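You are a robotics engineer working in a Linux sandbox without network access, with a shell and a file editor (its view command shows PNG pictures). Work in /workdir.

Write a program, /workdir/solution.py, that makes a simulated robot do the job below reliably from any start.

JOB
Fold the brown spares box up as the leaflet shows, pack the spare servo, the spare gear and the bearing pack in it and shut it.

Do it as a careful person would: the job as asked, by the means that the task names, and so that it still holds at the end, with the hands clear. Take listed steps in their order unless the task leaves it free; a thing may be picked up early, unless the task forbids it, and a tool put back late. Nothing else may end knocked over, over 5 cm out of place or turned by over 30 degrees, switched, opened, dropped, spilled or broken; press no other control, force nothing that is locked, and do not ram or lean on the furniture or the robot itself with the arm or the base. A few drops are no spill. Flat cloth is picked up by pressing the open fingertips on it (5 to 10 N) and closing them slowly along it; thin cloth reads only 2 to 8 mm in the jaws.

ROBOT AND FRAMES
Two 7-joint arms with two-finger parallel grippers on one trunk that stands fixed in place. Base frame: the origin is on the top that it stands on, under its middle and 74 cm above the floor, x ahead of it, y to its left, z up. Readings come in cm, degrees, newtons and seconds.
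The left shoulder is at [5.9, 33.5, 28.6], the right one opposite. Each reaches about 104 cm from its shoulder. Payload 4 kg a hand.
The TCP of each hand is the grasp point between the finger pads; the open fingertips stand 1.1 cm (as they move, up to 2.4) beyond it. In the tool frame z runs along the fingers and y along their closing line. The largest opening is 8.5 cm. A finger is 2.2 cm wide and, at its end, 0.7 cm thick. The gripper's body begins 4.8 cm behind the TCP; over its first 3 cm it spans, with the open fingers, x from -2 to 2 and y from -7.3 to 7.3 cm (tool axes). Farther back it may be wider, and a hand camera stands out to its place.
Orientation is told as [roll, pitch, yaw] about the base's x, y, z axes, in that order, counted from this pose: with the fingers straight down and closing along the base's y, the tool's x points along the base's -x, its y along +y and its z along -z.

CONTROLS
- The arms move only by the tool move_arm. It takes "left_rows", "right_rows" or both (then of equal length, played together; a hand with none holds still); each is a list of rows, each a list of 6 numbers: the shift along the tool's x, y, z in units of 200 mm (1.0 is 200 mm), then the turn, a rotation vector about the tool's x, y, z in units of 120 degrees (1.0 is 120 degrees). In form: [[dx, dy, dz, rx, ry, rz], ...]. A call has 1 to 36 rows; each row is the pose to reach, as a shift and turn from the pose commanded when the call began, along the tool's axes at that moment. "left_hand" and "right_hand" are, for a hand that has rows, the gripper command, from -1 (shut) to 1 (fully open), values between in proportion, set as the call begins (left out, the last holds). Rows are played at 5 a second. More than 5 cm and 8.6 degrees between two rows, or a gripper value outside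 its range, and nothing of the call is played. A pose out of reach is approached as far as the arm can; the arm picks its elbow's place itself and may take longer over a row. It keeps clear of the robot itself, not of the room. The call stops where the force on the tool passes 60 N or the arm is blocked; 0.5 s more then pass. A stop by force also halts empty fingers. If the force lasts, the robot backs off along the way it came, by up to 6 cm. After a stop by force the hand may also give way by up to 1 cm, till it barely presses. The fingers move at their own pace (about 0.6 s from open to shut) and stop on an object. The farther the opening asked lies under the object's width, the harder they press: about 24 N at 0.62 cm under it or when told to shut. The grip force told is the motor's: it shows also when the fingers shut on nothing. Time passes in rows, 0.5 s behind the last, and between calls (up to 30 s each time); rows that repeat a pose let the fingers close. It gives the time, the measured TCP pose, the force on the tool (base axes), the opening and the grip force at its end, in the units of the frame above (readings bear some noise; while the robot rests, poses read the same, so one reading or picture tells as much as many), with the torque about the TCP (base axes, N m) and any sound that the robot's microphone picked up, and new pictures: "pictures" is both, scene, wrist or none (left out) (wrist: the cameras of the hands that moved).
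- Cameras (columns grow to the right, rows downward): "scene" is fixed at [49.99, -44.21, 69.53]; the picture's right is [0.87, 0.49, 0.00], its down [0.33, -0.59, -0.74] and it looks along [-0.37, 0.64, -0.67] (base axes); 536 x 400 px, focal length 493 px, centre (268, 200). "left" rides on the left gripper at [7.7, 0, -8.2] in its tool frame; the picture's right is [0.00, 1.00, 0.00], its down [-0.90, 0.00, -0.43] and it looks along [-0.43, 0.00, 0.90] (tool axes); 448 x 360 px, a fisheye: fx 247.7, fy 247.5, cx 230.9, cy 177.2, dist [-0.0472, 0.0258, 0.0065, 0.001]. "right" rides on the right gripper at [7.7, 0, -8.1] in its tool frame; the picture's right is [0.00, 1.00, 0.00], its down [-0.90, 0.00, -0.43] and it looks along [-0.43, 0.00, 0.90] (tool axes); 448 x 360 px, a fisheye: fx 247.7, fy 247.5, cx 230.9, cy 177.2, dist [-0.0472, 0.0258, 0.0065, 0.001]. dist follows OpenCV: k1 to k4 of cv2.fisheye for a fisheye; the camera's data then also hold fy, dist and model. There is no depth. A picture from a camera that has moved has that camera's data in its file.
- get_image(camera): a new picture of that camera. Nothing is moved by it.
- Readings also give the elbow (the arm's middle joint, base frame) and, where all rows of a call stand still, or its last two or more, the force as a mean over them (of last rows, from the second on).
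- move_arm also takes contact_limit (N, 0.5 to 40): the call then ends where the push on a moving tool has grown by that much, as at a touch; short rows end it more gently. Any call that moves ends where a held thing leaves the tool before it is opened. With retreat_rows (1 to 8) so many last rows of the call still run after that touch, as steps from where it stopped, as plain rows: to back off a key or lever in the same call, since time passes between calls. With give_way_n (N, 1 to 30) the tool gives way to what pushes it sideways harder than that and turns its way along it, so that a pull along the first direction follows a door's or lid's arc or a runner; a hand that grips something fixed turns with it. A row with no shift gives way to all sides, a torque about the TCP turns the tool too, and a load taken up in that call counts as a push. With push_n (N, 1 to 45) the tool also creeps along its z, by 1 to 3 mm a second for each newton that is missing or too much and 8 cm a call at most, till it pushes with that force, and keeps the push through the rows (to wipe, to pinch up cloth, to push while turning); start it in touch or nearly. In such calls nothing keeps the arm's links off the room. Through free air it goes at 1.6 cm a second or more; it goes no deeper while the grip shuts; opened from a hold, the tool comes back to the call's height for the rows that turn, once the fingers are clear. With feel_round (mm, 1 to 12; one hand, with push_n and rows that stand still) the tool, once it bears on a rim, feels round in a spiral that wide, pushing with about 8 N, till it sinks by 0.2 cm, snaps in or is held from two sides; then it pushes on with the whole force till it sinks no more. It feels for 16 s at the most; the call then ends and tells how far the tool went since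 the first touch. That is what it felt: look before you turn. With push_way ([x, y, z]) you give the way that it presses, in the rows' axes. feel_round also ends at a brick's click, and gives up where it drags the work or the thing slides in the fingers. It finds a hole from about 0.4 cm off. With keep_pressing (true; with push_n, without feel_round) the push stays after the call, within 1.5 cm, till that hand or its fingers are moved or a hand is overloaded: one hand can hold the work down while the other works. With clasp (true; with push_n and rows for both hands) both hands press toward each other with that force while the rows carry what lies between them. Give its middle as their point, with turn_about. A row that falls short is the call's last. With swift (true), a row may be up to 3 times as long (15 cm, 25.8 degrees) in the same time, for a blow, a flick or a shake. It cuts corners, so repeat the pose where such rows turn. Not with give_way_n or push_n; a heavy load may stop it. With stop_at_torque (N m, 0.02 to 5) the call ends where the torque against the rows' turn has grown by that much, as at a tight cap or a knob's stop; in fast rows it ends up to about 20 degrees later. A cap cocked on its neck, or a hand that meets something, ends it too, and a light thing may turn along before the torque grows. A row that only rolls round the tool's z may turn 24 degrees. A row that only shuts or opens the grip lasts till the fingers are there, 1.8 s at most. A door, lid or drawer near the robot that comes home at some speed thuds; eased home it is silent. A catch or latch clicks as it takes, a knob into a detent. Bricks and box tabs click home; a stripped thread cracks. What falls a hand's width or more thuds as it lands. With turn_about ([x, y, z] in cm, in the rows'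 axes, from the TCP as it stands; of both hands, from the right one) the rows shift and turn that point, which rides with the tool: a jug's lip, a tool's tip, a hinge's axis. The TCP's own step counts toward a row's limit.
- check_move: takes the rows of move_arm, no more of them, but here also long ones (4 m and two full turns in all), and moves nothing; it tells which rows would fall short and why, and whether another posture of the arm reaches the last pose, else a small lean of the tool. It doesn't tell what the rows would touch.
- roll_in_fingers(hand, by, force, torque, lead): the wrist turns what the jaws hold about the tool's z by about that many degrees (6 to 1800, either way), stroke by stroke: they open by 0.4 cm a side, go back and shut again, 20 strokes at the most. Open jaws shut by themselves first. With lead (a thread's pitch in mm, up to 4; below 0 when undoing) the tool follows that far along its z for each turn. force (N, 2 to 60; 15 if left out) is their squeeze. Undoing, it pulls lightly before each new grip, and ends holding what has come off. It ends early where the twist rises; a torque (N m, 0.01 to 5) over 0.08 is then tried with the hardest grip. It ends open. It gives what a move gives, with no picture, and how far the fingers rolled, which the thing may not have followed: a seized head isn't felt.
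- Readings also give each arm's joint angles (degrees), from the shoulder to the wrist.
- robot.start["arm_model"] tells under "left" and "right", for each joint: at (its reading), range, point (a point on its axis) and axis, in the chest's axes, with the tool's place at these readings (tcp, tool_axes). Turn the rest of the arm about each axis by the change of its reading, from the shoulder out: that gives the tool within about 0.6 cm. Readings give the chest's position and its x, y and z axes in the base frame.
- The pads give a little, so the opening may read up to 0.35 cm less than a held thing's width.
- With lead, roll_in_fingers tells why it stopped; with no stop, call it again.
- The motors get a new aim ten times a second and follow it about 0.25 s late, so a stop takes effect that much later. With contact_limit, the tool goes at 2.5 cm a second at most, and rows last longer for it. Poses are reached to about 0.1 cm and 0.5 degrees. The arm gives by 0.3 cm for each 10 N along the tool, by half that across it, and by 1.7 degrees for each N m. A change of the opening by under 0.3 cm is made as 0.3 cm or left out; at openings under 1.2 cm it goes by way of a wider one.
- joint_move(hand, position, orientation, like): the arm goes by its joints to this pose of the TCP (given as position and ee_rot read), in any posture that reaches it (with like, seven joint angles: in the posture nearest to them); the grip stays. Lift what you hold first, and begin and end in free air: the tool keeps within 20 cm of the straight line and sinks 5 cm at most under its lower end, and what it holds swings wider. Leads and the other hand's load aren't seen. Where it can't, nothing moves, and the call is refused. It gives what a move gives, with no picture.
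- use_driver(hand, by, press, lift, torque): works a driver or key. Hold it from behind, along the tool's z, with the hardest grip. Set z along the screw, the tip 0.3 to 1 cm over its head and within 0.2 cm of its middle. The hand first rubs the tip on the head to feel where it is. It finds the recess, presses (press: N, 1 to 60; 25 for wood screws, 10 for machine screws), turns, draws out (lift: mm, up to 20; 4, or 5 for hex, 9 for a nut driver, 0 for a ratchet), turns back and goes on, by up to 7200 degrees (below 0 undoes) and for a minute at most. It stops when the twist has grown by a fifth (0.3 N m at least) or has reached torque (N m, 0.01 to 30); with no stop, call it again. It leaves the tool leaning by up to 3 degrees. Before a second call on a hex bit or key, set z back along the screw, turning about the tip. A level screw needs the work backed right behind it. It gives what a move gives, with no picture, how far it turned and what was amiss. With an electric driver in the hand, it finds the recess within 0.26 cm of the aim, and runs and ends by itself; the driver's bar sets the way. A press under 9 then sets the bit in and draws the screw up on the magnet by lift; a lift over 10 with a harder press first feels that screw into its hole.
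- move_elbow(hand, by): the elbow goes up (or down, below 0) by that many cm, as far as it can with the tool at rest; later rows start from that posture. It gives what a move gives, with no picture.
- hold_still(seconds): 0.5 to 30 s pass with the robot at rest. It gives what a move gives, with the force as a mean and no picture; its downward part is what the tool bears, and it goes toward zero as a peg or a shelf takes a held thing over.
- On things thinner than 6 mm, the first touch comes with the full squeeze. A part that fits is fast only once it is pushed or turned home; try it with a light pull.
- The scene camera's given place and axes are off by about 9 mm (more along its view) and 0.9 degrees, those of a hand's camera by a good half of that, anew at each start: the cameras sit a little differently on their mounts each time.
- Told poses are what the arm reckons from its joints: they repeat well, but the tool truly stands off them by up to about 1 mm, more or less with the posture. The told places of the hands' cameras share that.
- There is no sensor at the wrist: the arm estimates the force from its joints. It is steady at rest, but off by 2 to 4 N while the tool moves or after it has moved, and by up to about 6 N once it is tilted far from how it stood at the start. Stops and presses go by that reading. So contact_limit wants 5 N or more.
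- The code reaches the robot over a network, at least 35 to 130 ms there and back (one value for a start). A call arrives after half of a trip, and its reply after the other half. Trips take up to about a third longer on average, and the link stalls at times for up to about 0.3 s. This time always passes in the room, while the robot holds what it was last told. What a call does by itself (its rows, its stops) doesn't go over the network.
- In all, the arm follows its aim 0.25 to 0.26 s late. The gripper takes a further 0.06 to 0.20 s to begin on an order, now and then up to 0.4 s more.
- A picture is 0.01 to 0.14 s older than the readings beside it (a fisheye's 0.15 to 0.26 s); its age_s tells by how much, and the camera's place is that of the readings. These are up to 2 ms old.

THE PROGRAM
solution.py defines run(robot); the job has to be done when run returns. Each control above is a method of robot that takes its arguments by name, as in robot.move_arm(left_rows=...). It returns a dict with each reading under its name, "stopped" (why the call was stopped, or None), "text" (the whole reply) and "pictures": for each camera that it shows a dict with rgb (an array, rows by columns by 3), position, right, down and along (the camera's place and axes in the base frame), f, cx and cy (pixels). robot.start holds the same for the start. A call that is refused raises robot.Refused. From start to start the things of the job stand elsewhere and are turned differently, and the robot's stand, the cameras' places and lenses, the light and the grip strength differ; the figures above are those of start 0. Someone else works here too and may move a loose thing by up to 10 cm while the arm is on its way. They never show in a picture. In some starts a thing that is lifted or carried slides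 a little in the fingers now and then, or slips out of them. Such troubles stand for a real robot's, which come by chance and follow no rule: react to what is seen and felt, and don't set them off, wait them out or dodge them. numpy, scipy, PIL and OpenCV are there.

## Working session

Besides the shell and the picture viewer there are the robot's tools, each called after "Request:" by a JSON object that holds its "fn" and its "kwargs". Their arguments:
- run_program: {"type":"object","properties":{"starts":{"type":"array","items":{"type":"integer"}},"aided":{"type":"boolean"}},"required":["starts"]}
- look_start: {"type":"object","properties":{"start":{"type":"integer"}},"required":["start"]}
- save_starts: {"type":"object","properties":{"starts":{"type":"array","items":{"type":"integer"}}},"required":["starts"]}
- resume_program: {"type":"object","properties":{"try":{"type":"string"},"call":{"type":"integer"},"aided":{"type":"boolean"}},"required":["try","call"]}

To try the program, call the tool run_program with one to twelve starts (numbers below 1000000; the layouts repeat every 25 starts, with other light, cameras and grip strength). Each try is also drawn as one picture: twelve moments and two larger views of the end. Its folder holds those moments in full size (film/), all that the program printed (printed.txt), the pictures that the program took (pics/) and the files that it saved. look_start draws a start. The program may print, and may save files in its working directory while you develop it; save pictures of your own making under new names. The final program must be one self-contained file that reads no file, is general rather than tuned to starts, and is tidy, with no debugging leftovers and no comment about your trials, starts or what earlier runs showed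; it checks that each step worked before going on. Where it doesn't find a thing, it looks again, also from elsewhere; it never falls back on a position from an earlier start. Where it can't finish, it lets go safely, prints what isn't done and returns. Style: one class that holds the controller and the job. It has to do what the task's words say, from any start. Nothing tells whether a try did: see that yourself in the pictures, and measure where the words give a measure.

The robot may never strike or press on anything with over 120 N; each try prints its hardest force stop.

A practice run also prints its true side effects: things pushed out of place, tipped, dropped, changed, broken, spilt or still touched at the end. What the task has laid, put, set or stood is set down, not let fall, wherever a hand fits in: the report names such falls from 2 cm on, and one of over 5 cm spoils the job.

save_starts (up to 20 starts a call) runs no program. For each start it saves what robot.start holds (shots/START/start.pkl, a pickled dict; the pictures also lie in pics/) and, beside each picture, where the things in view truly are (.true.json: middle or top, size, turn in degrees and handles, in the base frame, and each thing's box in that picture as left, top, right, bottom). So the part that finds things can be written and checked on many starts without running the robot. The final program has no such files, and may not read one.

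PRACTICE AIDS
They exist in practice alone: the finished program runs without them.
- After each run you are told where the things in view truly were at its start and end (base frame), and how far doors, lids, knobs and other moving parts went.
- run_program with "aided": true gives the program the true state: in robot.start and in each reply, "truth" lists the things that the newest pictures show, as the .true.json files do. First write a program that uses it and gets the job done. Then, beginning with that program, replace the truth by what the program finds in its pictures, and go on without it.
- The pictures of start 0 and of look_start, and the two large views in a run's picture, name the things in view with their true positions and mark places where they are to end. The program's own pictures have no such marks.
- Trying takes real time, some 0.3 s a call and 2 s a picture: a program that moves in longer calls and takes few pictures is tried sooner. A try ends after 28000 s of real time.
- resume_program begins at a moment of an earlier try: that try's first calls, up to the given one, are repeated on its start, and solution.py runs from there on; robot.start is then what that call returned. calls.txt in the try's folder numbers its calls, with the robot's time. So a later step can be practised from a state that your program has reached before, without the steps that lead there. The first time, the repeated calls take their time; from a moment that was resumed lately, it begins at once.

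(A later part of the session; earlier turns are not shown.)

View /workdir/my/m.png

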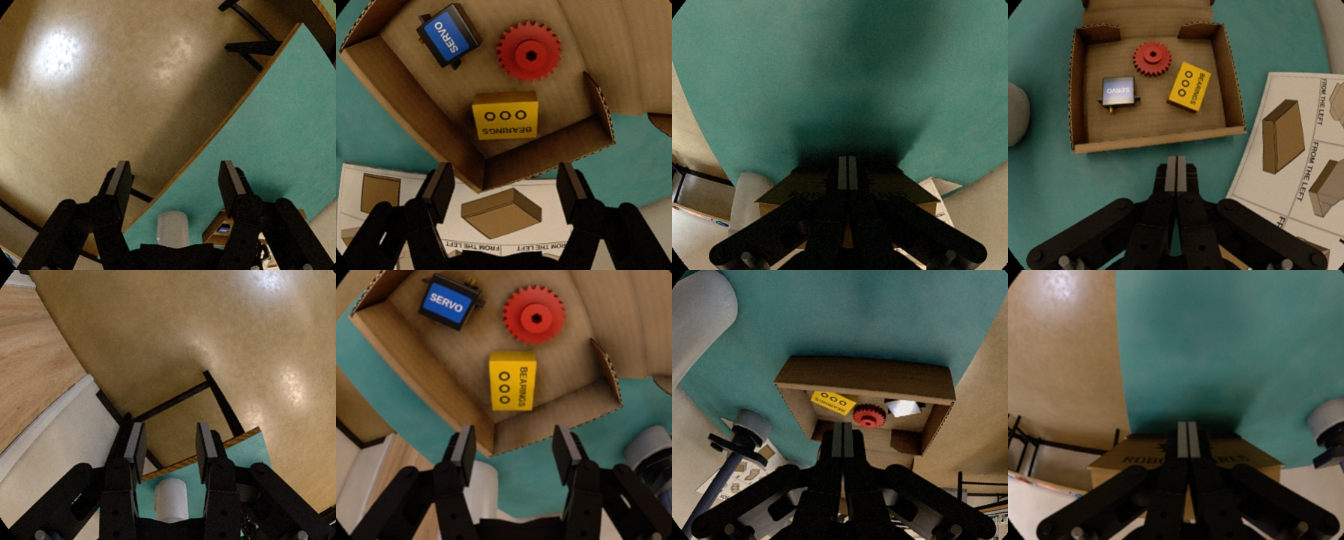

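```bash
cd /workdir && head -5 runs/138_start8021/calls.txt | cut -c1-300; ls runs/138_start8021; for d in runs/138_*; do echo $d $(grep -c . $d/calls.txt) "$(grep -o -i -E 'thud[a-z ]*|left the tool|slip[a-z]*|blocked|crack[a-z]*|refused' $d/calls.txt | sort | uniq -c | tr '\n' ' ')"; done
```

```text
1 5.5 s move_arm
2 7.1 s move_arm
3 8.1 s hold_still
4 8.2 s get_image
5 8.2 s get_image
calls.txt
film
film.png
pics
printed.txt
solution.py
runs/138_start8000 925 
runs/138_start8001 871 
runs/138_start8002 883 
runs/138_start8003 925 
runs/138_start8004 855 
runs/138_start8006 922 
runs/138_start8010 966 
runs/138_start8011 933 
runs/138_start8016 833 
runs/138_start8017 880 
runs/138_start8018 884 
runs/138_start8021 978 
```

Request:
{"fn": "run_program", "kwargs": {"starts": [9005,9007,9008,9009,9012,9013,9014,9015,9019,9020,9022,9023]}}

```text
start 9005: the program ran to its end; ended at 1547 s after 876 calls; force stops 0; side effects: none; picture: runs/139_start9005/film.png
truly, at the start (base frame, cm): brown spares box middle [20.2, -8.5, 0.2], turned 166.0 degrees; spare servo middle [33.1, 15.0, 1.0], turned -37.0 degrees; brown spares box inside top [20.1, -8.6, 0.3], turned 166.0 degrees; spare gear middle [11.2, 24.6, 1.0], turned 98.0 degrees; bearing pack middle [23.4, -55.9, 1.1], turned 122.0 degrees; box leaflet middle [50.0, -18.7, 13.3], turned -93.0 degrees; brown spares box left back ear middle [29.4, -21.1, 0.2], turned to 0.0 degrees (shut 90.0, open 0.0); brown spares box left lid wing middle [26.0, -30.5, 0.2], turned to 0.0 degrees (shut 90.0, open 0.0); brown spares box left side middle [31.9, -11.4, 0.2], turned to 0.0 degrees (shut 90.0, open 0.0); brown spares box left front ear middle [34.3, -1.5, 0.2], turned to -0.0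 degrees (shut 90.0, open 0.0); brown spares box back wall middle [17.7, -18.3, 0.2], turned to -0.0 degrees (shut 90.0, open 0.0); brown spares box lid middle [15.4, -27.5, 0.2], turned to 0.0 degrees (shut 90.0, open 0.0); brown spares box lid flap middle [13.2, -36.4, 0.2], turned to 0.0 degrees (shut 90.0, open 0.0); brown spares box inner wall middle [23.9, 6.6, 0.2], turned to 0.0 degrees (shut 90.0, open 0.0); brown spares box wall top middle [23.3, 4.0, 0.2], turned to -0.0 degrees (shut 90.0, open 0.0); brown spares box front wall middle [22.6, 1.3, 0.2], turned to -0.0 degrees (shut 90.0, open 0.0)
truly, at the end (base frame, cm): brown spares box middle [32.3, 33.7, 0.2], turned -178.0 degrees; brown spares box inside top [32.3, 33.5, 0.3], turned -178.0 degrees; box leaflet middle [50.0, -18.7, 13.3], turned -93.0 degrees
truly, parts that move: brown spares box left back ear turns from 90 (shut) to 0 (open) degrees: 0 at the start, -11 to 156.5 on the way, 89.4 at the end; brown spares box left lid wing turns from 90 (shut) to 0 (open) degrees: 0 at the start, 0 to 158.8 on the way, 94.3 at the end; brown spares box left side turns from 90 (shut) to 0 (open) degrees: 0 at the start, 0 to 139.8 on the way, 89.9 at the end; brown spares box left front ear turns from 90 (shut) to 0 (open) degrees: -0 at the start, -11.1 to 155.5 on the way, 89.6 at the end; brown spares box back wall turns from 90 (shut) to 0 (open) degrees: -0 at the start, -0.3 to 90.6 on the way, 87.5 at the end; brown spares box lid turns from 90 (shut) to 0 (open) degrees: 0 at the start, -0.6 to 94.8 on the way, 94.8 at the end; brown spares box lid flap turns from 90 (shut) to 0 (open) degrees: 0 at the start, 0 to 103.1 on the way, 84.8 at the end; brown spares box inner wall turns from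 90 (shut) to 0 (open) degrees: 0 at the start, -2.4 to 124.9 on the way, 91.7 at the end
The box is folded, packed and shut.

start 9007: the program ran to its end; ended at 1705 s after 955 calls; force stops 0; side effects: none; picture: runs/139_start9007/film.png
truly, at the start (base frame, cm): brown spares box middle [13.7, 17.5, 0.2], turned -6.0 degrees; spare servo middle [26.9, -15.2, 1.0], turned -175.0 degrees; brown spares box inside top [13.7, 17.7, 0.3], turned -6.0 degrees; spare gear middle [12.2, -15.5, 1.0], turned -3.0 degrees; bearing pack middle [19.7, 57.5, 1.1], turned -43.0 degrees; brown spares box right front ear middle [24.5, 6.0, 0.2], turned to -0.0 degrees (shut 90.0, open 0.0); brown spares box right side middle [25.7, 16.1, 0.2], turned to 0.0 degrees (shut 90.0, open 0.0); brown spares box wall top middle [12.3, 4.8, 0.2], turned to -0.0 degrees (shut 90.0, open 0.0); brown spares box right back ear middle [26.8, 26.1, 0.2], turned to 0.0 degrees (shut 90.0, open 0.0); brown spares box front wall middle [12.6, 7.5, 0.2], turned to -0.0 degrees (shut 90.0, open 0.0); brown spares box inner wall middle [12.0, 2.1, 0.2], turned to 0.0 degrees (shut 90.0, open 0.0); brown spares box lid flap middle [16.9, 46.0, 0.2], turned to 0.0 degrees (shut 90.0, open 0.0); brown spares box right lid wing middle [26.9, 36.1, 0.2], turned to 0.0 degrees (shut 90.0, open 0.0); brown spares box back wall middle [14.8, 27.5, 0.2], turned to -0.0 degrees (shut 90.0, open 0.0); brown spares box left front ear middle [0.6, 8.7, 0.2], turned to -0.0 degrees (shut 90.0, open 0.0)
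truly, at the end (base frame, cm): brown spares box middle [22.7, 38.7, 0.2], turned -172.0 degrees; brown spares box inside top [22.8, 38.5, 0.3], turned -172.0 degrees
truly, parts that move: brown spares box right front ear turns from 90 (shut) to 0 (open) degrees: -0 at the start, -12.2 to 160.7 on the way, 89.6 at the end; brown spares box right side turns from 90 (shut) to 0 (open) degrees: 0 at the start, 0 to 140.4 on the way, 89.7 at the end; brown spares box wall top turns from 90 (shut) to 0 (open) degrees: -0 at the start, -1.1 to 90.6 on the way, 85.1 at the end; brown spares box right back ear turns from 90 (shut) to 0 (open) degrees: 0 at the start, -12.2 to 157.6 on the way, 89.6 at the end; brown spares box front wall turns from 90 (shut) to 0 (open) degrees: -0 at the start, -0.9 to 91.6 on the way, 89.5 at the end; brown spares box inner wall turns from 90 (shut) to 0 (open) degrees: 0 at the start, 0 to 125.6 on the way, 95.4 at the end; brown spares box lid flap turns from 90 (shut) to 0 (open) degrees: 0 at the start, 0 to 96.1 on the way, 83 at the end; brown spares box right lid wing turns from 90 (shut) to 0 (open) degrees: 0 at the start, 0 to 159.8 on the way, 94.9 at the end
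The box is folded, packed and shut.

start 9008: the program ran to its end; ended at 1480 s after 784 calls; force stops 0; side effects: none; picture: runs/139_start9008/film.png
truly, at the start (base frame, cm): brown spares box middle [25.0, 13.7, 0.2], turned 1.0 degrees; spare servo middle [29.3, -24.5, 1.0], turned -69.0 degrees; brown spares box inside top [25.0, 13.9, 0.3], turned 1.0 degrees; spare gear middle [24.6, -12.7, 1.0], turned 172.0 degrees; bearing pack middle [21.1, 67.6, 1.1], turned -98.0 degrees; brown spares box right front ear middle [37.3, 3.8, 0.2], turned to -0.0 degrees (shut 90.0, open 0.0); brown spares box right side middle [37.0, 14.0, 0.2], turned to 0.0 degrees (shut 90.0, open 0.0); brown spares box front wall middle [25.2, 3.6, 0.2], turned to -0.0 degrees (shut 90.0, open 0.0); brown spares box wall top middle [25.3, 0.9, 0.2], turned to -0.0 degrees (shut 90.0, open 0.0); brown spares box inner wall middle [25.4, -1.8, 0.2], turned to 0.0 degrees (shut 90.0, open 0.0); brown spares box right lid wing middle [35.5, 33.9, 0.2], turned to 0.0 degrees (shut 90.0, open 0.0); brown spares box lid flap middle [24.3, 42.4, 0.2], turned to 0.0 degrees (shut 90.0, open 0.0); brown spares box right back ear middle [36.8, 24.0, 0.2], turned to 0.0 degrees (shut 90.0, open 0.0); brown spares box lid middle [24.5, 33.3, 0.2], turned to 0.0 degrees (shut 90.0, open 0.0); brown spares box back wall middle [24.7, 23.8, 0.2], turned to -0.0 degrees (shut 90.0, open 0.0); brown spares box left front ear middle [13.2, 3.2, 0.2], turned to -0.0 degrees (shut 90.0, open 0.0)
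truly, at the end (base frame, cm): brown spares box middle [34.3, -26.8, 0.2], turned 1.0 degrees; brown spares box inside top [34.3, -26.6, 0.3], turned 1.0 degrees
truly, parts that move: brown spares box right front ear turns from 90 (shut) to 0 (open) degrees: -0 at the start, -13.9 to 161 on the way, 89.6 at the end; brown spares box right side turns from 90 (shut) to 0 (open) degrees: 0 at the start, 0 to 141.2 on the way, 89.8 at the end; brown spares box front wall turns from 90 (shut) to 0 (open) degrees: -0 at the start, -0.3 to 91.3 on the way, 89.5 at the end; brown spares box wall top turns from 90 (shut) to 0 (open) degrees: -0 at the start, -1.5 to 90.8 on the way, 85.5 at the end; brown spares box inner wall turns from 90 (shut) to 0 (open) degrees: 0 at the start, 0 to 124.8 on the way, 95 at the end; brown spares box right lid wing turns from 90 (shut) to 0 (open) degrees: 0 at the start, 0 to 161.3 on the way, 95.5 at the end; brown spares box lid flap turns from 90 (shut) to 0 (open) degrees: 0 at the start, 0 to 94.9 on the way, 83.3 at the end; brown spares box right back ear turns from 90 (shut) to 0 (open) degrees: 0 at the start, -13.9 to 156.3 on the way, 89.4 at the end
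The box is folded, packed and shut.

start 9009: the program ran to its end; ended at 1389 s after 759 calls; force stops 0; side effects: none; picture: runs/139_start9009/film.png
truly, at the start (base frame, cm): brown spares box middle [26.1, -26.3, 0.2], turned -20.0 degrees; spare servo middle [26.2, -51.5, 1.0], turned 91.0 degrees; brown spares box inside top [26.2, -26.2, 0.3], turned -20.0 degrees; spare gear middle [21.9, -61.0, 1.0], turned 47.0 degrees; bearing pack middle [9.0, 15.2, 1.1], turned -118.0 degrees; brown spares box lid flap middle [35.8, 0.7, 0.2], turned to 0.0 degrees (shut 90.0, open 0.0); brown spares box lid middle [32.7, -7.8, 0.2], turned to 0.0 degrees (shut 90.0, open 0.0); brown spares box right lid wing middle [43.2, -11.3, 0.2], turned to 0.0 degrees (shut 90.0, open 0.0); brown spares box left lid wing middle [22.4, -3.8, 0.2], turned to 0.0 degrees (shut 90.0, open 0.0); brown spares box back wall middle [29.5, -16.8, 0.2], turned to -0.0 degrees (shut 90.0, open 0.0); brown spares box right back ear middle [40.8, -20.9, 0.2], turned to 0.0 degrees (shut 90.0, open 0.0); brown spares box left back ear middle [18.1, -12.8, 0.2], turned to 0.0 degrees (shut 90.0, open 0.0); brown spares box right side middle [37.5, -30.4, 0.2], turned to 0.0 degrees (shut 90.0, open 0.0); brown spares box left side middle [14.7, -22.3, 0.2], turned to 0.0 degrees (shut 90.0, open 0.0); brown spares box right front ear middle [34.0, -40.0, 0.2], turned to -0.0 degrees (shut 90.0, open 0.0); brown spares box inner wall middle [20.9, -40.9, 0.2], turned to 0.0 degrees (shut 90.0, open 0.0)
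truly, at the end (base frame, cm): brown spares box middle [32.5, -17.3, 0.2], turned -5.0 degrees; brown spares box inside top [32.5, -17.1, 0.3], turned -5.0 degrees
truly, parts that move: brown spares box lid flap turns from 90 (shut) to 0 (open) degrees: 0 at the start, 0 to 97.3 on the way, 83.7 at the end; brown spares box lid turns from 90 (shut) to 0 (open) degrees: 0 at the start, -0.2 to 95.1 on the way, 95.1 at the end; brown spares box right lid wing turns from 90 (shut) to 0 (open) degrees: 0 at the start, 0 to 161.6 on the way, 96 at the end; brown spares box left lid wing turns from 90 (shut) to 0 (open) degrees: 0 at the start, 0 to 158 on the way, 93.6 at the end; brown spares box back wall turns from 90 (shut) to 0 (open) degrees: -0 at the start, -0.2 to 90.6 on the way, 87.6 at the end; brown spares box right back ear turns from 90 (shut) to 0 (open) degrees: 0 at the start, -13.7 to 156.7 on the way, 89.4 at the end; brown spares box left back ear turns from 90 (shut) to 0 (open) degrees: 0 at the start, -4.7 to 156.2 on the way, 89.5 at the end; brown spares box right side turns from 90 (shut) to 0 (open) degrees: 0 at the start, 0 to 141.1 on the way, 89.8 at the end
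The box is folded, packed and shut.

start 9012: the program ran to its end; ended at 1497 s after 804 calls; force stops 0; side effects: none; picture: runs/139_start9012/film.png
truly, at the start (base frame, cm): brown spares box middle [23.5, -25.2, 0.2], turned 12.0 degrees; spare servo middle [26.6, -60.3, 1.0], turned 134.0 degrees; brown spares box inside top [23.4, -25.0, 0.3], turned 12.0 degrees; spare gear middle [27.5, -48.9, 1.0], turned -12.0 degrees; bearing pack middle [10.3, 21.7, 1.1], turned 90.0 degrees; brown spares box right front ear middle [37.4, -32.7, 0.2], turned to -0.0 degrees (shut 90.0, open 0.0); brown spares box right back ear middle [33.2, -12.9, 0.2], turned to 0.0 degrees (shut 90.0, open 0.0); brown spares box inner wall middle [26.6, -40.4, 0.2], turned to 0.0 degrees (shut 90.0, open 0.0); brown spares box right side middle [35.3, -22.7, 0.2], turned to 0.0 degrees (shut 90.0, open 0.0); brown spares box right lid wing middle [30.1, -3.4, 0.2], turned to 0.0 degrees (shut 90.0, open 0.0); brown spares box wall top middle [26.1, -37.7, 0.2], turned to -0.0 degrees (shut 90.0, open 0.0); brown spares box front wall middle [25.5, -35.1, 0.2], turned to -0.0 degrees (shut 90.0, open 0.0); brown spares box back wall middle [21.4, -15.3, 0.2], turned to -0.0 degrees (shut 90.0, open 0.0)
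truly, at the end (base frame, cm): 
truly, parts that move: brown spares box right front ear turns from 90 (shut) to 0 (open) degrees: -0 at the start, -17.1 to 162.7 on the way, 89.6 at the end; brown spares box right back ear turns from 90 (shut) to 0 (open) degrees: 0 at the start, -17.1 to 157.8 on the way, 89.4 at the end; brown spares box inner wall turns from 90 (shut) to 0 (open) degrees: 0 at the start, 0 to 125.9 on the way, 96.1 at the end; brown spares box right side turns from 90 (shut) to 0 (open) degrees: 0 at the start, 0 to 142.2 on the way, 89.8 at the end; brown spares box right lid wing turns from 90 (shut) to 0 (open) degrees: 0 at the start, 0 to 156.7 on the way, 92.9 at the end; brown spares box wall top turns from 90 (shut) to 0 (open) degrees: -0 at the start, -2.1 to 89.5 on the way, 84.4 at the end; brown spares box front wall turns from 90 (shut) to 0 (open) degrees: -0 at the start, -0.9 to 91.3 on the way, 89.5 at the end; brown spares box back wall turns from 90 (shut) to 0 (open) degrees: -0 at the start, -0.1 to 90.6 on the way, 87.5 at the end
The box is folded, packed and shut.

start 9013: the program ran to its end; ended at 1612 s after 880 calls; force stops 0; side effects: none; picture: runs/139_start9013/film.png
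truly, at the start (base frame, cm): brown spares box middle [13.6, 16.5, 0.2], turned -3.0 degrees; spare servo middle [25.2, -4.2, 1.0], turned 153.0 degrees; brown spares box inside top [13.6, 16.6, 0.3], turned -3.0 degrees; spare gear middle [12.9, -13.5, 1.0], turned -72.0 degrees; bearing pack middle [3.9, 61.7, 1.1], turned 139.0 degrees; brown spares box right front ear middle [25.2, 5.7, 0.2], turned to -0.0 degrees (shut 90.0, open 0.0); brown spares box right side middle [25.6, 15.9, 0.2], turned to 0.0 degrees (shut 90.0, open 0.0); brown spares box wall top middle [13.0, 3.7, 0.2], turned to -0.0 degrees (shut 90.0, open 0.0); brown spares box inner wall middle [12.9, 1.0, 0.2], turned to 0.0 degrees (shut 90.0, open 0.0); brown spares box front wall middle [13.1, 6.4, 0.2], turned to -0.0 degrees (shut 90.0, open 0.0); brown spares box right back ear middle [26.0, 25.9, 0.2], turned to 0.0 degrees (shut 90.0, open 0.0); brown spares box right lid wing middle [25.5, 35.9, 0.2], turned to 0.0 degrees (shut 90.0, open 0.0); brown spares box lid flap middle [14.8, 45.2, 0.2], turned to 0.0 degrees (shut 90.0, open 0.0); brown spares box lid middle [14.4, 36.1, 0.2], turned to 0.0 degrees (shut 90.0, open 0.0); brown spares box back wall middle [14.0, 26.5, 0.2], turned to -0.0 degrees (shut 90.0, open 0.0); brown spares box left front ear middle [1.1, 6.8, 0.2], turned to -0.0 degrees (shut 90.0, open 0.0)
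truly, at the end (base frame, cm): brown spares box inside top [24.2, 38.4, 0.3], turned -1.0 degrees
truly, parts that move: brown spares box right front ear turns from 90 (shut) to 0 (open) degrees: -0 at the start, -14.2 to 157.5 on the way, 89.6 at the end; brown spares box right side turns from 90 (shut) to 0 (open) degrees: 0 at the start, 0 to 141.3 on the way, 90 at the end; brown spares box wall top turns from 90 (shut) to 0 (open) degrees: -0 at the start, -1.9 to 90.3 on the way, 84.9 at the end; brown spares box inner wall turns from 90 (shut) to 0 (open) degrees: 0 at the start, 0 to 125.6 on the way, 95.6 at the end; brown spares box front wall turns from 90 (shut) to 0 (open) degrees: -0 at the start, -0 to 91.2 on the way, 89.5 at the end; brown spares box right back ear turns from 90 (shut) to 0 (open) degrees: 0 at the start, -14.1 to 156 on the way, 89.4 at the end; brown spares box right lid wing turns from 90 (shut) to 0 (open) degrees: 0 at the start, 0 to 162.1 on the way, 96.2 at the end; brown spares box lid flap turns from 90 (shut) to 0 (open) degrees: 0 at the start, 0 to 95.5 on the way, 83.3 at the end
The box is folded, packed and shut.

start 9014: the program ran to its end; ended at 1451 s after 816 calls; force stops 0; side effects: none; picture: runs/139_start9014/film.png
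truly, at the start (base frame, cm): brown spares box middle [26.5, 35.7, 0.2], turned 123.0 degrees; spare servo middle [47.8, 50.7, 1.0], turned 21.0 degrees; brown spares box inside top [26.4, 35.6, 0.3], turned 123.0 degrees; spare gear middle [25.0, 57.5, 1.0], turned -45.0 degrees; bearing pack middle [3.2, -9.8, 1.1], turned 153.0 degrees; box leaflet middle [31.8, 1.8, 13.3], turned -149.0 degrees; brown spares box inner wall middle [39.6, 44.1, 0.2], turned to 0.0 degrees (shut 90.0, open 0.0); brown spares box left back ear middle [24.6, 20.2, 0.2], turned to 0.0 degrees (shut 90.0, open 0.0); brown spares box left side middle [33.0, 25.6, 0.2], turned to 0.0 degrees (shut 90.0, open 0.0); brown spares box right front ear middle [28.7, 51.4, 0.2], turned to -0.0 degrees (shut 90.0, open 0.0); brown spares box wall top middle [37.3, 42.6, 0.2], turned to -0.0 degrees (shut 90.0, open 0.0); brown spares box front wall middle [35.0, 41.1, 0.2], turned to -0.0 degrees (shut 90.0, open 0.0); brown spares box left lid wing middle [15.7, 15.7, 0.2], turned to 0.0 degrees (shut 90.0, open 0.0); brown spares box left front ear middle [41.7, 31.1, 0.2], turned to -0.0 degrees (shut 90.0, open 0.0); brown spares box right side middle [20.0, 45.9, 0.2], turned to 0.0 degrees (shut 90.0, open 0.0); brown spares box back wall middle [18.1, 30.3, 0.2], turned to -0.0 degrees (shut 90.0, open 0.0)
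truly, at the end (base frame, cm): brown spares box inside top [26.9, 27.3, 0.3], turned -43.0 degrees; box leaflet middle [31.8, 1.8, 13.3], turned -149.0 degrees; brown spares box right side middle [33.9, 20.6, 2.6], turned to 89.7 degrees (shut 90.0, open 0.0); brown spares box wall top middle [21.8, 21.8, 5.0], turned to 85.5 degrees (shut 90.0, open 0.0); brown spares box right lid wing middle [33.8, 21.4, 2.8], turned to 93.3 degrees (shut 90.0, open 0.0); brown spares box front wall middle [21.6, 21.5, 2.6], turned to 89.5 degrees (shut 90.0, open 0.0); brown spares box inner wall middle [22.1, 22.0, 2.6], turned to 94.5 degrees (shut 90.0, open 0.0)
truly, parts that move: brown spares box inner wall turns from 90 (shut) to 0 (open) degrees: 0 at the start, 0 to 125.1 on the way, 94.5 at the end; brown spares box left back ear turns from 90 (shut) to 0 (open) degrees: 0 at the start, -9.8 to 155.1 on the way, 89.5 at the end; brown spares box left side turns from 90 (shut) to 0 (open) degrees: 0 at the start, 0 to 139.2 on the way, 89.6 at the end; brown spares box right front ear turns from 90 (shut) to 0 (open) degrees: -0 at the start, -8.4 to 153.8 on the way, 89.6 at the end; brown spares box wall top turns from 90 (shut) to 0 (open) degrees: -0 at the start, -2.1 to 90 on the way, 85.5 at the end; brown spares box front wall turns from 90 (shut) to 0 (open) degrees: -0 at the start, -0.1 to 91.6 on the way, 89.5 at the end; brown spares box left lid wing turns from 90 (shut) to 0 (open) degrees: 0 at the start, 0 to 156.6 on the way, 92.7 at the end; brown spares box left front ear turns from 90 (shut) to 0 (open) degrees: -0 at the start, -9.8 to 160.1 on the way, 89.6 at the end
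The box is folded, packed and shut.

start 9015: the program ran to its end; ended at 1653 s after 919 calls; force stops 0; side effects: none; picture: runs/139_start9015/film.png
truly, at the start (base frame, cm): brown spares box middle [17.2, -12.7, 0.2], turned 21.0 degrees; spare servo middle [17.1, -41.4, 1.0], turned 6.0 degrees; brown spares box inside top [17.2, -12.5, 0.3], turned 21.0 degrees; spare gear middle [24.8, -49.9, 1.0], turned 98.0 degrees; bearing pack middle [24.4, 26.4, 1.1], turned 161.0 degrees; brown spares box right side middle [28.5, -8.4, 0.2], turned to 0.0 degrees (shut 90.0, open 0.0); brown spares box right back ear middle [24.9, 1.0, 0.2], turned to 0.0 degrees (shut 90.0, open 0.0); brown spares box right front ear middle [32.2, -17.9, 0.2], turned to -0.0 degrees (shut 90.0, open 0.0); brown spares box right lid wing middle [20.4, 9.9, 0.2], turned to 0.0 degrees (shut 90.0, open 0.0); brown spares box back wall middle [13.6, -3.3, 0.2], turned to -0.0 degrees (shut 90.0, open 0.0); brown spares box front wall middle [20.9, -22.1, 0.2], turned to -0.0 degrees (shut 90.0, open 0.0); brown spares box wall top middle [21.8, -24.7, 0.2], turned to -0.0 degrees (shut 90.0, open 0.0); brown spares box inner wall middle [22.8, -27.2, 0.2], turned to 0.0 degrees (shut 90.0, open 0.0); brown spares box lid middle [10.2, 5.6, 0.2], turned to 0.0 degrees (shut 90.0, open 0.0); brown spares box left side middle [6.0, -17.0, 0.2], turned to 0.0 degrees (shut 90.0, open 0.0); brown spares box left back ear middle [2.4, -7.7, 0.2], turned to 0.0 degrees (shut 90.0, open 0.0)
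truly, at the end (base frame, cm): 
truly, parts that move: brown spares box right side turns from 90 (shut) to 0 (open) degrees: 0 at the start, 0 to 140 on the way, 89.7 at the end; brown spares box right back ear turns from 90 (shut) to 0 (open) degrees: 0 at the start, -11.3 to 154.4 on the way, 89.4 at the end; brown spares box right front ear turns from 90 (shut) to 0 (open) degrees: -0 at the start, -11.3 to 158.3 on the way, 89.6 at the end; brown spares box right lid wing turns from 90 (shut) to 0 (open) degrees: 0 at the start, 0 to 162.7 on the way, 96.6 at the end; brown spares box back wall turns from 90 (shut) to 0 (open) degrees: -0 at the start, -0.2 to 90.6 on the way, 87.6 at the end; brown spares box front wall turns from 90 (shut) to 0 (open) degrees: -0 at the start, -0 to 91 on the way, 89.5 at the end; brown spares box wall top turns from 90 (shut) to 0 (open) degrees: -0 at the start, -1.9 to 89.7 on the way, 84.8 at the end; brown spares box inner wall turns from 90 (shut) to 0 (open) degrees: 0 at the start, 0 to 125.6 on the way, 95.4 at the end
The box is folded, packed and shut.

start 9019: the program ran to its end; ended at 1544 s after 854 calls; force stops 0; side effects: none; picture: runs/139_start9019/film.png
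truly, at the start (base frame, cm): brown spares box middle [12.1, 14.6, 0.2], turned -4.0 degrees; spare servo middle [23.1, -25.3, 1.0], turned -91.0 degrees; brown spares box inside top [12.1, 14.8, 0.3], turned -4.0 degrees; spare gear middle [16.0, -18.2, 1.0], turned 5.0 degrees; bearing pack middle [30.1, 54.3, 1.1], turned -180.0 degrees; brown spares box right front ear middle [23.5, 3.6, 0.2], turned to -0.0 degrees (shut 90.0, open 0.0); brown spares box right side middle [24.1, 13.8, 0.2], turned to 0.0 degrees (shut 90.0, open 0.0); brown spares box right lid wing middle [24.4, 33.8, 0.2], turned to 0.0 degrees (shut 90.0, open 0.0); brown spares box wall top middle [11.3, 1.8, 0.2], turned to -0.0 degrees (shut 90.0, open 0.0); brown spares box front wall middle [11.5, 4.5, 0.2], turned to -0.0 degrees (shut 90.0, open 0.0); brown spares box inner wall middle [11.1, -0.9, 0.2], turned to 0.0 degrees (shut 90.0, open 0.0); brown spares box right back ear middle [24.8, 23.8, 0.2], turned to 0.0 degrees (shut 90.0, open 0.0)
truly, at the end (base frame, cm): 
truly, parts that move: brown spares box right front ear turns from 90 (shut) to 0 (open) degrees: -0 at the start, -17 to 163.6 on the way, 89.6 at the end; brown spares box right side turns from 90 (shut) to 0 (open) degrees: 0 at the start, 0 to 142.1 on the way, 89.9 at the end; brown spares box right lid wing turns from 90 (shut) to 0 (open) degrees: 0 at the start, 0 to 161.7 on the way, 96.1 at the end; brown spares box wall top turns from 90 (shut) to 0 (open) degrees: -0 at the start, -0.6 to 91.5 on the way, 86.6 at the end; brown spares box front wall turns from 90 (shut) to 0 (open) degrees: -0 at the start, -0.8 to 91.4 on the way, 89.4 at the end; brown spares box inner wall turns from 90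 (shut) to 0 (open) degrees: 0 at the start, 0 to 126.1 on the way, 93.1 at the end; brown spares box right back ear turns from 90 (shut) to 0 (open) degrees: 0 at the start, -16.9 to 157.9 on the way, 89.4 at the end; brown spares box left front ear turns from 90 (shut) to 0 (open) degrees: -0 at the start, -4.7 to 160.6 on the way, 89.6 at the end
The box is folded, packed and shut.

start 9020: the program ran to its end; ended at 1758 s after 942 calls; force stops 0; side effects: spare servo was let fall 4 cm into its place; picture: runs/139_start9020/film.png
truly, at the start (base frame, cm): brown spares box middle [12.4, -15.0, 0.2], turned 177.0 degrees; spare servo middle [15.4, 21.7, 1.0], turned 127.0 degrees; brown spares box inside top [12.4, -15.1, 0.3], turned 177.0 degrees; spare gear middle [1.0, 9.4, 1.0], turned 35.0 degrees; bearing pack middle [16.9, -56.8, 1.1], turned 1.0 degrees; box leaflet middle [41.5, -22.0, 13.3], turned -103.0 degrees; brown spares box left front ear middle [25.0, -5.4, 0.2], turned to -0.0 degrees (shut 90.0, open 0.0); brown spares box left lid wing middle [22.3, -35.5, 0.2], turned to 0.0 degrees (shut 90.0, open 0.0); brown spares box left side middle [24.5, -15.6, 0.2], turned to 0.0 degrees (shut 90.0, open 0.0)
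truly, at the end (base frame, cm): brown spares box middle [32.1, 33.0, 0.2], turned 177.0 degrees; spare servo middle [44.0, 33.0, 1.0], turned -93.0 degrees; brown spares box inside top [32.1, 32.8, 0.3], turned 177.0 degrees; spare gear middle [38.8, 29.5, 1.3], turned 106.0 degrees; bearing pack middle [36.1, 36.0, 1.4], turned -53.0 degrees; box leaflet middle [41.5, -22.0, 13.3], turned -103.0 degrees
truly, parts that move: brown spares box left front ear turns from 90 (shut) to 0 (open) degrees: -0 at the start, -9 to 158.2 on the way, 89.6 at the end; brown spares box left lid wing turns from 90 (shut) to 0 (open) degrees: 0 at the start, 0 to 158.6 on the way, 94.9 at the end; brown spares box left side turns from 90 (shut) to 0 (open) degrees: 0 at the start, 0 to 138.8 on the way, 89.9 at the end; brown spares box inner wall turns from 90 (shut) to 0 (open) degrees: 0 at the start, -0.7 to 124.9 on the way, 90.6 at the end; brown spares box wall top turns from 90 (shut) to 0 (open) degrees: -0 at the start, -0 to 90.9 on the way, 88.5 at the end; brown spares box front wall turns from 90 (shut) to 0 (open) degrees: -0 at the start, -0.8 to 91 on the way, 89.4 at the end; brown spares box right front ear turns from 90 (shut) to 0 (open) degrees: -0 at the start, -5.4 to 154.7 on the way, 89.6 at the end; brown spares box right side turns from 90 (shut) to 0 (open) degrees: 0 at the start, 0 to 137.1 on the way, 89.2 at the end
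The box is folded, packed and shut.

start 9022: the program ran to its end; ended at 1430 s after 800 calls; force stops 0; side effects: none; picture: runs/139_start9022/film.png
truly, at the start (base frame, cm): brown spares box middle [25.5, -21.3, 0.2], turned 12.0 degrees; spare servo middle [25.2, -60.3, 1.0], turned 97.0 degrees; brown spares box inside top [25.4, -21.1, 0.3], turned 12.0 degrees; spare gear middle [26.5, -52.2, 1.0], turned 30.0 degrees; bearing pack middle [26.1, 18.0, 1.1], turned -119.0 degrees; brown spares box inner wall middle [28.7, -36.5, 0.2], turned to 0.0 degrees (shut 90.0, open 0.0); brown spares box wall top middle [28.1, -33.8, 0.2], turned to -0.0 degrees (shut 90.0, open 0.0); brown spares box right back ear middle [35.2, -9.0, 0.2], turned to 0.0 degrees (shut 90.0, open 0.0); brown spares box right front ear middle [39.4, -28.8, 0.2], turned to -0.0 degrees (shut 90.0, open 0.0); brown spares box front wall middle [27.5, -31.1, 0.2], turned to -0.0 degrees (shut 90.0, open 0.0); brown spares box right lid wing middle [32.1, 0.5, 0.2], turned to 0.0 degrees (shut 90.0, open 0.0); brown spares box right side middle [37.3, -18.8, 0.2], turned to 0.0 degrees (shut 90.0, open 0.0); brown spares box left front ear middle [15.8, -33.8, 0.2], turned to -0.0 degrees (shut 90.0, open 0.0)
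truly, at the end (base frame, cm): 
truly, parts that move: brown spares box inner wall turns from 90 (shut) to 0 (open) degrees: 0 at the start, 0 to 125.4 on the way, 95.8 at the end; brown spares box wall top turns from 90 (shut) to 0 (open) degrees: -0 at the start, -1.1 to 89.6 on the way, 84.7 at the end; brown spares box right back ear turns from 90 (shut) to 0 (open) degrees: 0 at the start, -17.8 to 159.4 on the way, 89.4 at the end; brown spares box right front ear turns from 90 (shut) to 0 (open) degrees: -0 at the start, -17.8 to 162.7 on the way, 89.6 at the end; brown spares box front wall turns from 90 (shut) to 0 (open) degrees: -0 at the start, -0.8 to 91.4 on the way, 89.5 at the end; brown spares box right lid wing turns from 90 (shut) to 0 (open) degrees: 0 at the start, 0 to 157.2 on the way, 93.2 at the end; brown spares box right side turns from 90 (shut) to 0 (open) degrees: 0 at the start, 0 to 142.4 on the way, 89.8 at the end; brown spares box left front ear turns from 90 (shut) to 0 (open) degrees: -0 at the start, -7.8 to 157.1 on the way, 89.6 at the end
The box is folded, packed and shut.

start 9023: the program ran to its end; ended at 1692 s after 963 calls; force stops 0; side effects: none; picture: runs/139_start9023/film.png
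truly, at the start (base frame, cm): brown spares box middle [10.7, 16.8, 0.2], turned -165.0 degrees; spare servo middle [17.4, 42.6, 1.0], turned 40.0 degrees; brown spares box inside top [10.8, 16.7, 0.3], turned -165.0 degrees; spare gear middle [15.3, 54.2, 1.0], turned 120.0 degrees; bearing pack middle [25.0, -17.1, 1.1], turned 173.0 degrees; box leaflet middle [41.9, 5.5, 13.3], turned -88.0 degrees; brown spares box left lid wing middle [26.7, 0.6, 0.2], turned to 0.0 degrees (shut 90.0, open 0.0); brown spares box left back ear middle [25.0, 10.4, 0.2], turned to 0.0 degrees (shut 90.0, open 0.0); brown spares box left side middle [22.4, 20.0, 0.2], turned to 0.0 degrees (shut 90.0, open 0.0); brown spares box lid middle [15.9, -2.1, 0.2], turned to 0.0 degrees (shut 90.0, open 0.0); brown spares box back wall middle [13.4, 7.1, 0.2], turned to -0.0 degrees (shut 90.0, open 0.0); brown spares box lid flap middle [18.4, -10.9, 0.2], turned to 0.0 degrees (shut 90.0, open 0.0); brown spares box left front ear middle [19.6, 29.9, 0.2], turned to -0.0 degrees (shut 90.0, open 0.0); brown spares box right lid wing middle [5.4, -5.3, 0.2], turned to 0.0 degrees (shut 90.0, open 0.0); brown spares box front wall middle [8.0, 26.5, 0.2], turned to -0.0 degrees (shut 90.0, open 0.0); brown spares box right back ear middle [1.8, 4.0, 0.2], turned to 0.0 degrees (shut 90.0, open 0.0)
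truly, at the end (base frame, cm): box leaflet middle [41.9, 5.5, 13.3], turned -88.0 degrees
truly, parts that move: brown spares box left lid wing turns from 90 (shut) to 0 (open) degrees: 0 at the start, 0 to 157.8 on the way, 93.7 at the end; brown spares box left back ear turns from 90 (shut) to 0 (open) degrees: 0 at the start, -13.8 to 157.4 on the way, 89.4 at the end; brown spares box left side turns from 90 (shut) to 0 (open) degrees: 0 at the start, 0 to 141.2 on the way, 89.8 at the end; brown spares box lid turns from 90 (shut) to 0 (open) degrees: 0 at the start, -0.2 to 94.7 on the way, 94.7 at the end; brown spares box back wall turns from 90 (shut) to 0 (open) degrees: -0 at the start, -0.3 to 90.6 on the way, 87.5 at the end; brown spares box lid flap turns from 90 (shut) to 0 (open) degrees: 0 at the start, 0 to 99.7 on the way, 84.3 at the end; brown spares box left front ear turns from 90 (shut) to 0 (open) degrees: -0 at the start, -13.9 to 160.1 on the way, 89.6 at the end; brown spares box right lid wing turns from 90 (shut) to 0 (open) degrees: 0 at the start, 0 to 156.5 on the way, 92.8 at the end
The box is folded, packed and shut.
```

```bash
cd /workdir && cat my/mont.py; ls runs/139_start9020/pics/*.png | xargs -n1 basename | sort -n | tail -48 | sed 's/.png//' | tr '\n' ' '; echo; tail -175 runs/139_start9020/calls.txt | awk '{printf "%s:%s:%s ", $1,$2,substr($4,1,4)}'
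```

```text
import sys,cv2,numpy as np,glob
# usage: mont.py run names... -> my/m.png
run=sys.argv[1]; ims=[]
for n in sys.argv[2:]:
    for f in sorted(glob.glob(f'runs/{run}*/pics/{n}*.png')):
        im=cv2.imread(f); im=cv2.resize(im,(600,480)); cv2.putText(im,f.split('/')[-1],(5,20),0,0.7,(0,255,255),2); ims.append(im)
c=min(3,len(ims))
while len(ims)%c: ims.append(np.zeros_like(ims[0]))
cv2.imwrite('my/m.png',np.vstack([np.hstack(ims[i:i+c]) for i in range(0,len(ims),c)]))
740_right 747_left 748_right 749_scene 753_left 764_left 765_right 766_scene 770_left 777_left 778_right 779_scene 807_left 808_right 809_scene 813_left 820_right 822_scene 830_left 846_left 847_right 848_scene 857_right 874_left 875_right 876_scene 882_right 898_left 899_right 900_scene 909_left 910_right 911_scene 915_left 916_right 917_scene 926_left 927_right 928_scene 934_left 935_right 936_scene 957_left 958_right 959_scene 965_right 970_right 972_scene 
768:1439.6:move 769:1443.4:move 770:1444.5:hold 771:1444.5:get_ 772:1444.6:get_ 773:1444.7:get_ 774:1454.2:move 775:1455.0:move 776:1456.1:hold 777:1456.2:get_ 778:1461.2:move 779:1462.9:move 780:1463.7:move 781:1466.7:move 782:1467.5:move 783:1468.5:hold 784:1468.6:get_ 785:1469.7:hold 786:1469.8:get_ 787:1479.9:move 788:1480.8:move 789:1488.9:move 790:1489.7:move 791:1491.3:move 792:1492.1:move 793:1493.3:hold 794:1493.3:get_ 795:1494.5:move 796:1496.3:move 797:1498.1:move 798:1499.2:move 799:1500.6:move 800:1508.3:move 801:1509.3:move 802:1511.7:join 803:1512.5:move 804:1513.5:move 805:1514.6:move 806:1516.6:move 807:1518.0:move 808:1519.0:move 809:1520.1:hold 810:1520.2:get_ 811:1520.2:get_ 812:1520.3:get_ 813:1524.8:move 814:1525.7:move 815:1526.5:move 816:1530.0:move 817:1531.8:move 818:1532.7:move 819:1533.5:move 820:1534.6:hold 821:1534.7:get_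 822:1536.7:move 823:1538.5:move 824:1540.2:move 825:1541.2:move 826:1549.5:move 827:1557.4:move 828:1559.6:move 829:1561.9:move 830:1562.8:move 831:1563.5:move 832:1565.2:move 833:1567.6:move 834:1569.9:move 835:1571.3:move 836:1572.2:move 837:1573.3:hold 838:1573.4:get_ 839:1573.5:get_ 840:1573.6:get_ 841:1582.1:move 842:1585.5:join 843:1586.4:move 844:1587.2:move 845:1588.3:hold 846:1588.4:get_ 847:1589.6:move 848:1591.4:move 849:1593.2:move 850:1594.1:move 851:1603.1:move 852:1608.1:move 853:1609.2:move 854:1610.1:move 855:1610.9:move 856:1612.6:move 857:1615.0:move 858:1616.6:move 859:1618.0:move 860:1618.9:move 861:1620.0:hold 862:1620.1:get_ 863:1620.2:get_ 864:1620.3:get_ 865:1621.3:move 866:1625.0:move 867:1626.3:move 868:1627.1:move 869:1629.7:move 870:1631.9:join 871:1632.7:move 872:1633.8:hold 873:1633.8:get_ 874:1633.9:get_ 875:1634.0:get_ 876:1636.7:move 877:1637.5:move 878:1638.6:hold 879:1638.6:get_ 880:1638.7:get_ 881:1638.8:get_ 882:1640.3:move 883:1643.1:move 884:1645.2:move 885:1647.2:move 886:1648.8:move 887:1650.2:move 888:1651.1:move 889:1652.2:hold 890:1652.3:get_ 891:1652.4:get_ 892:1652.5:get_ 893:1654.0:move 894:1654.8:move 895:1655.6:move 896:1656.4:move 897:1657.5:hold 898:1657.5:get_ 899:1657.6:get_ 900:1657.7:get_ 901:1659.2:move 902:1661.8:move 903:1664.0:move 904:1671.3:move 905:1672.9:move 906:1673.7:move 907:1674.8:move 908:1676.0:move 909:1678.8:move 910:1681.2:move 911:1685.8:move 912:1688.1:move 913:1690.9:move 914:1694.9:move 915:1710.5:hold 916:1713.0:move 917:1715.0:move 918:1716.0:move 919:1717.2:move 920:1718.3:hold 921:1718.3:get_ 922:1718.4:get_ 923:1718.5:get_ 924:1725.7:join 925:1731.0:move 926:1732.2:move 927:1732.9:move 928:1734.0:hold 929:1734.2:get_ 930:1735.6:move 931:1736.9:move 932:1737.7:move 933:1738.8:hold 934:1738.8:get_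 935:1739.9:hold 936:1740.0:get_ 937:1749.8:move 938:1750.7:move 939:1752.3:move 940:1756.0:move 941:1756.9:move 942:1758.4:move 
```

View /workdir/runs/139_start9020/film.png

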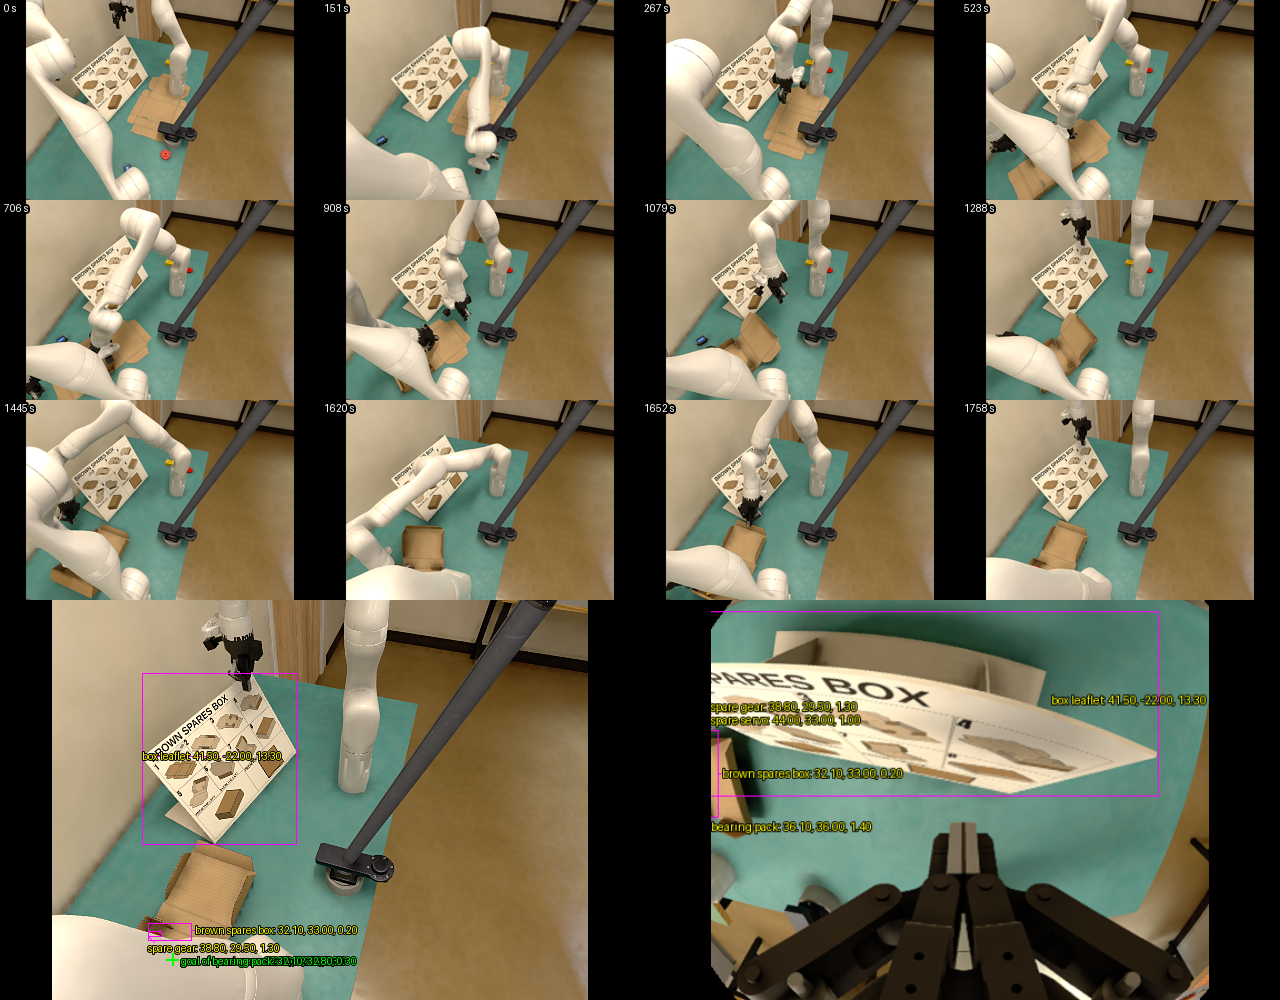

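```bash
cd /workdir && cat src/e_see.py
```

```text
    # ----------------------------------------------------------------------------------- seeing
    def robot_balls(self):
        return [np.concatenate(part) for part in zip(post_balls(), *map(self.standing_balls, HANDS))]

    def shoot(self, cameras=CAMERAS):
        """Pictures with the arms at rest, each with where the robot's parts were."""
        self.wait(0.5)
        balls = self.robot_balls()
        return [(camera, self.robot.get_image(camera=camera)["pictures"][camera], balls) for camera in cameras]

    def views_of(self, shots):
        return [make_view(camera, picture, self.gains[camera], self.mounts[camera], balls)
                for camera, picture, balls in shots]

    def peek(self, hand, spot, height, earlier):
        """Take a hand's camera over a spot, turned unlike the earlier times, which it adds to."""
        stroke = view_stroke(height)
        pose = np.array([spot[0], spot[1], 0.0])
        places, turns = self.placed(pose, stroke, slice(None))
        cost = self.reach_costs(hand, pose, stroke)[0]
        cost += shortfall(self.loose_gap(hand_balls(places[:, 0], turns[:, 0])), 4.0, 2.0)
        for turn in earlier:
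            cost += 6.0 * np.maximum(turns[:, 0, :, 0] @ turn[:, 0], 0.0)
        best = np.argmin(cost)
        if cost[best] == np.inf:
            return []
        earlier.append(turns[best, 0])
        try:
            self.go(hand, places[best, 0], turns[best, 0])
        except Unfinished:
            return []
        return self.shoot([hand])

    def lookouts(self, spot):
        """Pictures from one high place after another, those near a spot first."""
        spots = GROUND[::22, ::22].reshape(-1, 3)
        spots = spots[inside(self.table, spots) > 0]
        for place in spots[np.argsort(np.linalg.norm(spots[:, :2] - spot[:2], axis=-1))]:
            for hand in sorted(HANDS, key=lambda hand: abs(np.linalg.norm(place - SHOULDER[hand]) - 50.0)):
                shots = self.peek(hand, place, 30.0, [])
                if shots:
                    yield shots
                    break

    def survey(self):
        """Find the table, the leaflet, the blank and the items from high up."""
        shots = [(camera, picture, self.robot_balls()) for camera, picture in self.robot.start["pictures"].items()]
        for hand in HANDS:
            self.follow(hand, [self.position[hand] + 6.0 * Z, self.perch(hand)[0]])
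        shots += self.shoot(HANDS)
        for twist in (0.0, 50.0, -50.0):
            for hand in HANDS:
                self.take_posture(hand, *self.perch(hand, twist))
            shots += self.shoot()
            for camera in CAMERAS:
                self.gains[camera] = colour_gains([picture for name, picture, _ in shots if name == camera])
            views = self.views_of(shots)
            if self.map_room(views):
                break
        else:
            raise Unfinished("the table was not seen")
        poses = search_box(views, self.table, {})
        self.pose, more = poses[0], self.lookouts(poses[0])
        while not self.calibrate(views, poses):
            shots = next(more, None)
            if shots is None:
                raise Unfinished("the blank was not found")
            views += self.views_of(shots)
            poses = search_box(views, self.table, {})
        self.map_room(views)                    # once more, now that the cameras' errors are known
        for name in ITEMS:
            if not self.see_item(name, views):
                self.seek_item(name)

    def map_room(self, views):
        """Note where the table, the walls and the leaflet are.  Returns whether the views show the table."""
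        table = find_table(views)
        if table is None:
            return False
        walls = find_walls(views, table)
        self.table, self.room = table, room_distances(find_leaflet(views, table, walls), walls)
        return True

    def calibrate(self, views, poses):
        """Find the flat blank's pose together with the errors of the cameras' mounts.  Returns whether that worked.

        The blank looks much alike end for end, so each of some rough poses is fitted in full before one is chosen.
        """
        fit = max((fit_blank(views, pose, self.mounts) for pose in poses), key=lambda fit: fit.likeness)
        if is_sound(fit):
            self.pose = fit.pose
            self.mounts.update(fit.mounts)
        for view in views:
            view.mount = self.mounts[view.camera]
        return is_sound(fit)

    def study_blank(self):
        """Look at the flat blank closely from several sides, to know both hand cameras well."""
        shots = []
        for hand in HANDS:
            earlier = []
            for spot, height in (((0, -8, 0), 16.0), ((0, 14, 0), 18.0), ((0, 2, 0), 22.0)):
                shots += self.peek(hand, to_world(self.pose, spot), height, earlier)
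        shots += self.shoot(["scene"])
        self.calibrate(self.views_of(shots), [self.pose])

    def see_item(self, name, views, sought=False):
        """Note where the views show an item, if it is sought also less clearly.  Returns whether they show it."""
        found, old = list(sightings(views, name, self.table)), self.items.get(name)
        if sought and not found and name == "spare servo" and name in self.tumbled:
            found = list(sightings(views, name, self.table, loosely=True, plain=True))
        if sought and not found:
            found = list(sightings(views, name, self.table, loosely=True))
            if old is not None and name not in self.tumbled:    # too vague to tell anything but a move
                found = [(pose, doubt) for pose, doubt in found if np.linalg.norm(pose[:2] - old[:2]) > 4.0]
        if not found:
            return False
        near = [(pose, doubt) for pose, doubt in found if old is not None and np.linalg.norm(pose[:2] - old[:2]) < 12.0]
        pose, doubt = min(near or found, key=lambda sighting: sighting[1])
        if old is None or sought or doubt < 0.25 or np.linalg.norm(pose[:2] - old[:2]) > 1.0 + 3.0 * doubt:
            yaw = 0.0 if old is None else old[2]
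            pose[2] = 0.0 if name == "spare gear" else yaw + wrap(2 * (pose[2] - yaw)) / 2
            self.items[name] = pose
        return True

    def seek_item(self, name):
        """Look for an item from other places, the second time round as one that may have tumbled."""
        for _ in range(2):
            for shots in self.lookouts(self.items.get(name, np.zeros(3))):
                if self.see_item(name, self.views_of(shots), sought=True):
                    return
            self.tumbled.add(name)
        raise Unfinished(f"the {name} was not found")

    def close_shots(self, name):
        """Pictures of a crease from above, one from either side of it."""
        _, crease, outward, _ = PANELS[name]
        shots = []
        for offset in (-6.0, 6.0):
            spot = to_world(self.pose, on_panel(self.angles, name, *crease) + offset * outward)
            hands = sorted(HANDS, key=lambda hand: np.linalg.norm(spot - self.position[hand]))
            tries = (self.peek(hand, spot, height, []) for height in (17.0, 28.0) for hand in hands)
            shots += next(filter(None, tries), [])
        return shots + self.shoot(["scene"])

    def look(self, step=None, likely=True, shots=None):
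        """Bring the box's pose up to date and, after a step that is likely to have worked or not, its creases.

        Returns whether the arms could stay where they are for that.
        """
        guesses = [{**self.angles, **OUTCOME[step]}, self.angles][::1 if likely else -1] if step else [self.angles]
        slopes = [0.0, self.angles["floor"]] if is_tipped(self.angles) else [0.0]
        guesses = [{**guess, "floor": slope} for slope in slopes for guess in guesses]
        names = list(ENOUGH.get(step, ()))
        views, more = self.views_of(shots or self.shoot()), self.lookouts(self.pose)
        for peeks in range(5):
            for searching in (False, True):
                fit = read_box(views, guesses, names, self.pose, self.table if searching else None)
                if is_sound(fit):
                    self.pose, self.angles = fit.pose, fit.angles
                    for name in ITEMS:
                        self.see_item(name, views)
                    return not peeks
            views = views[-3:] + self.views_of(next(more, []))
        raise Unfinished("the box was lost from sight")
```

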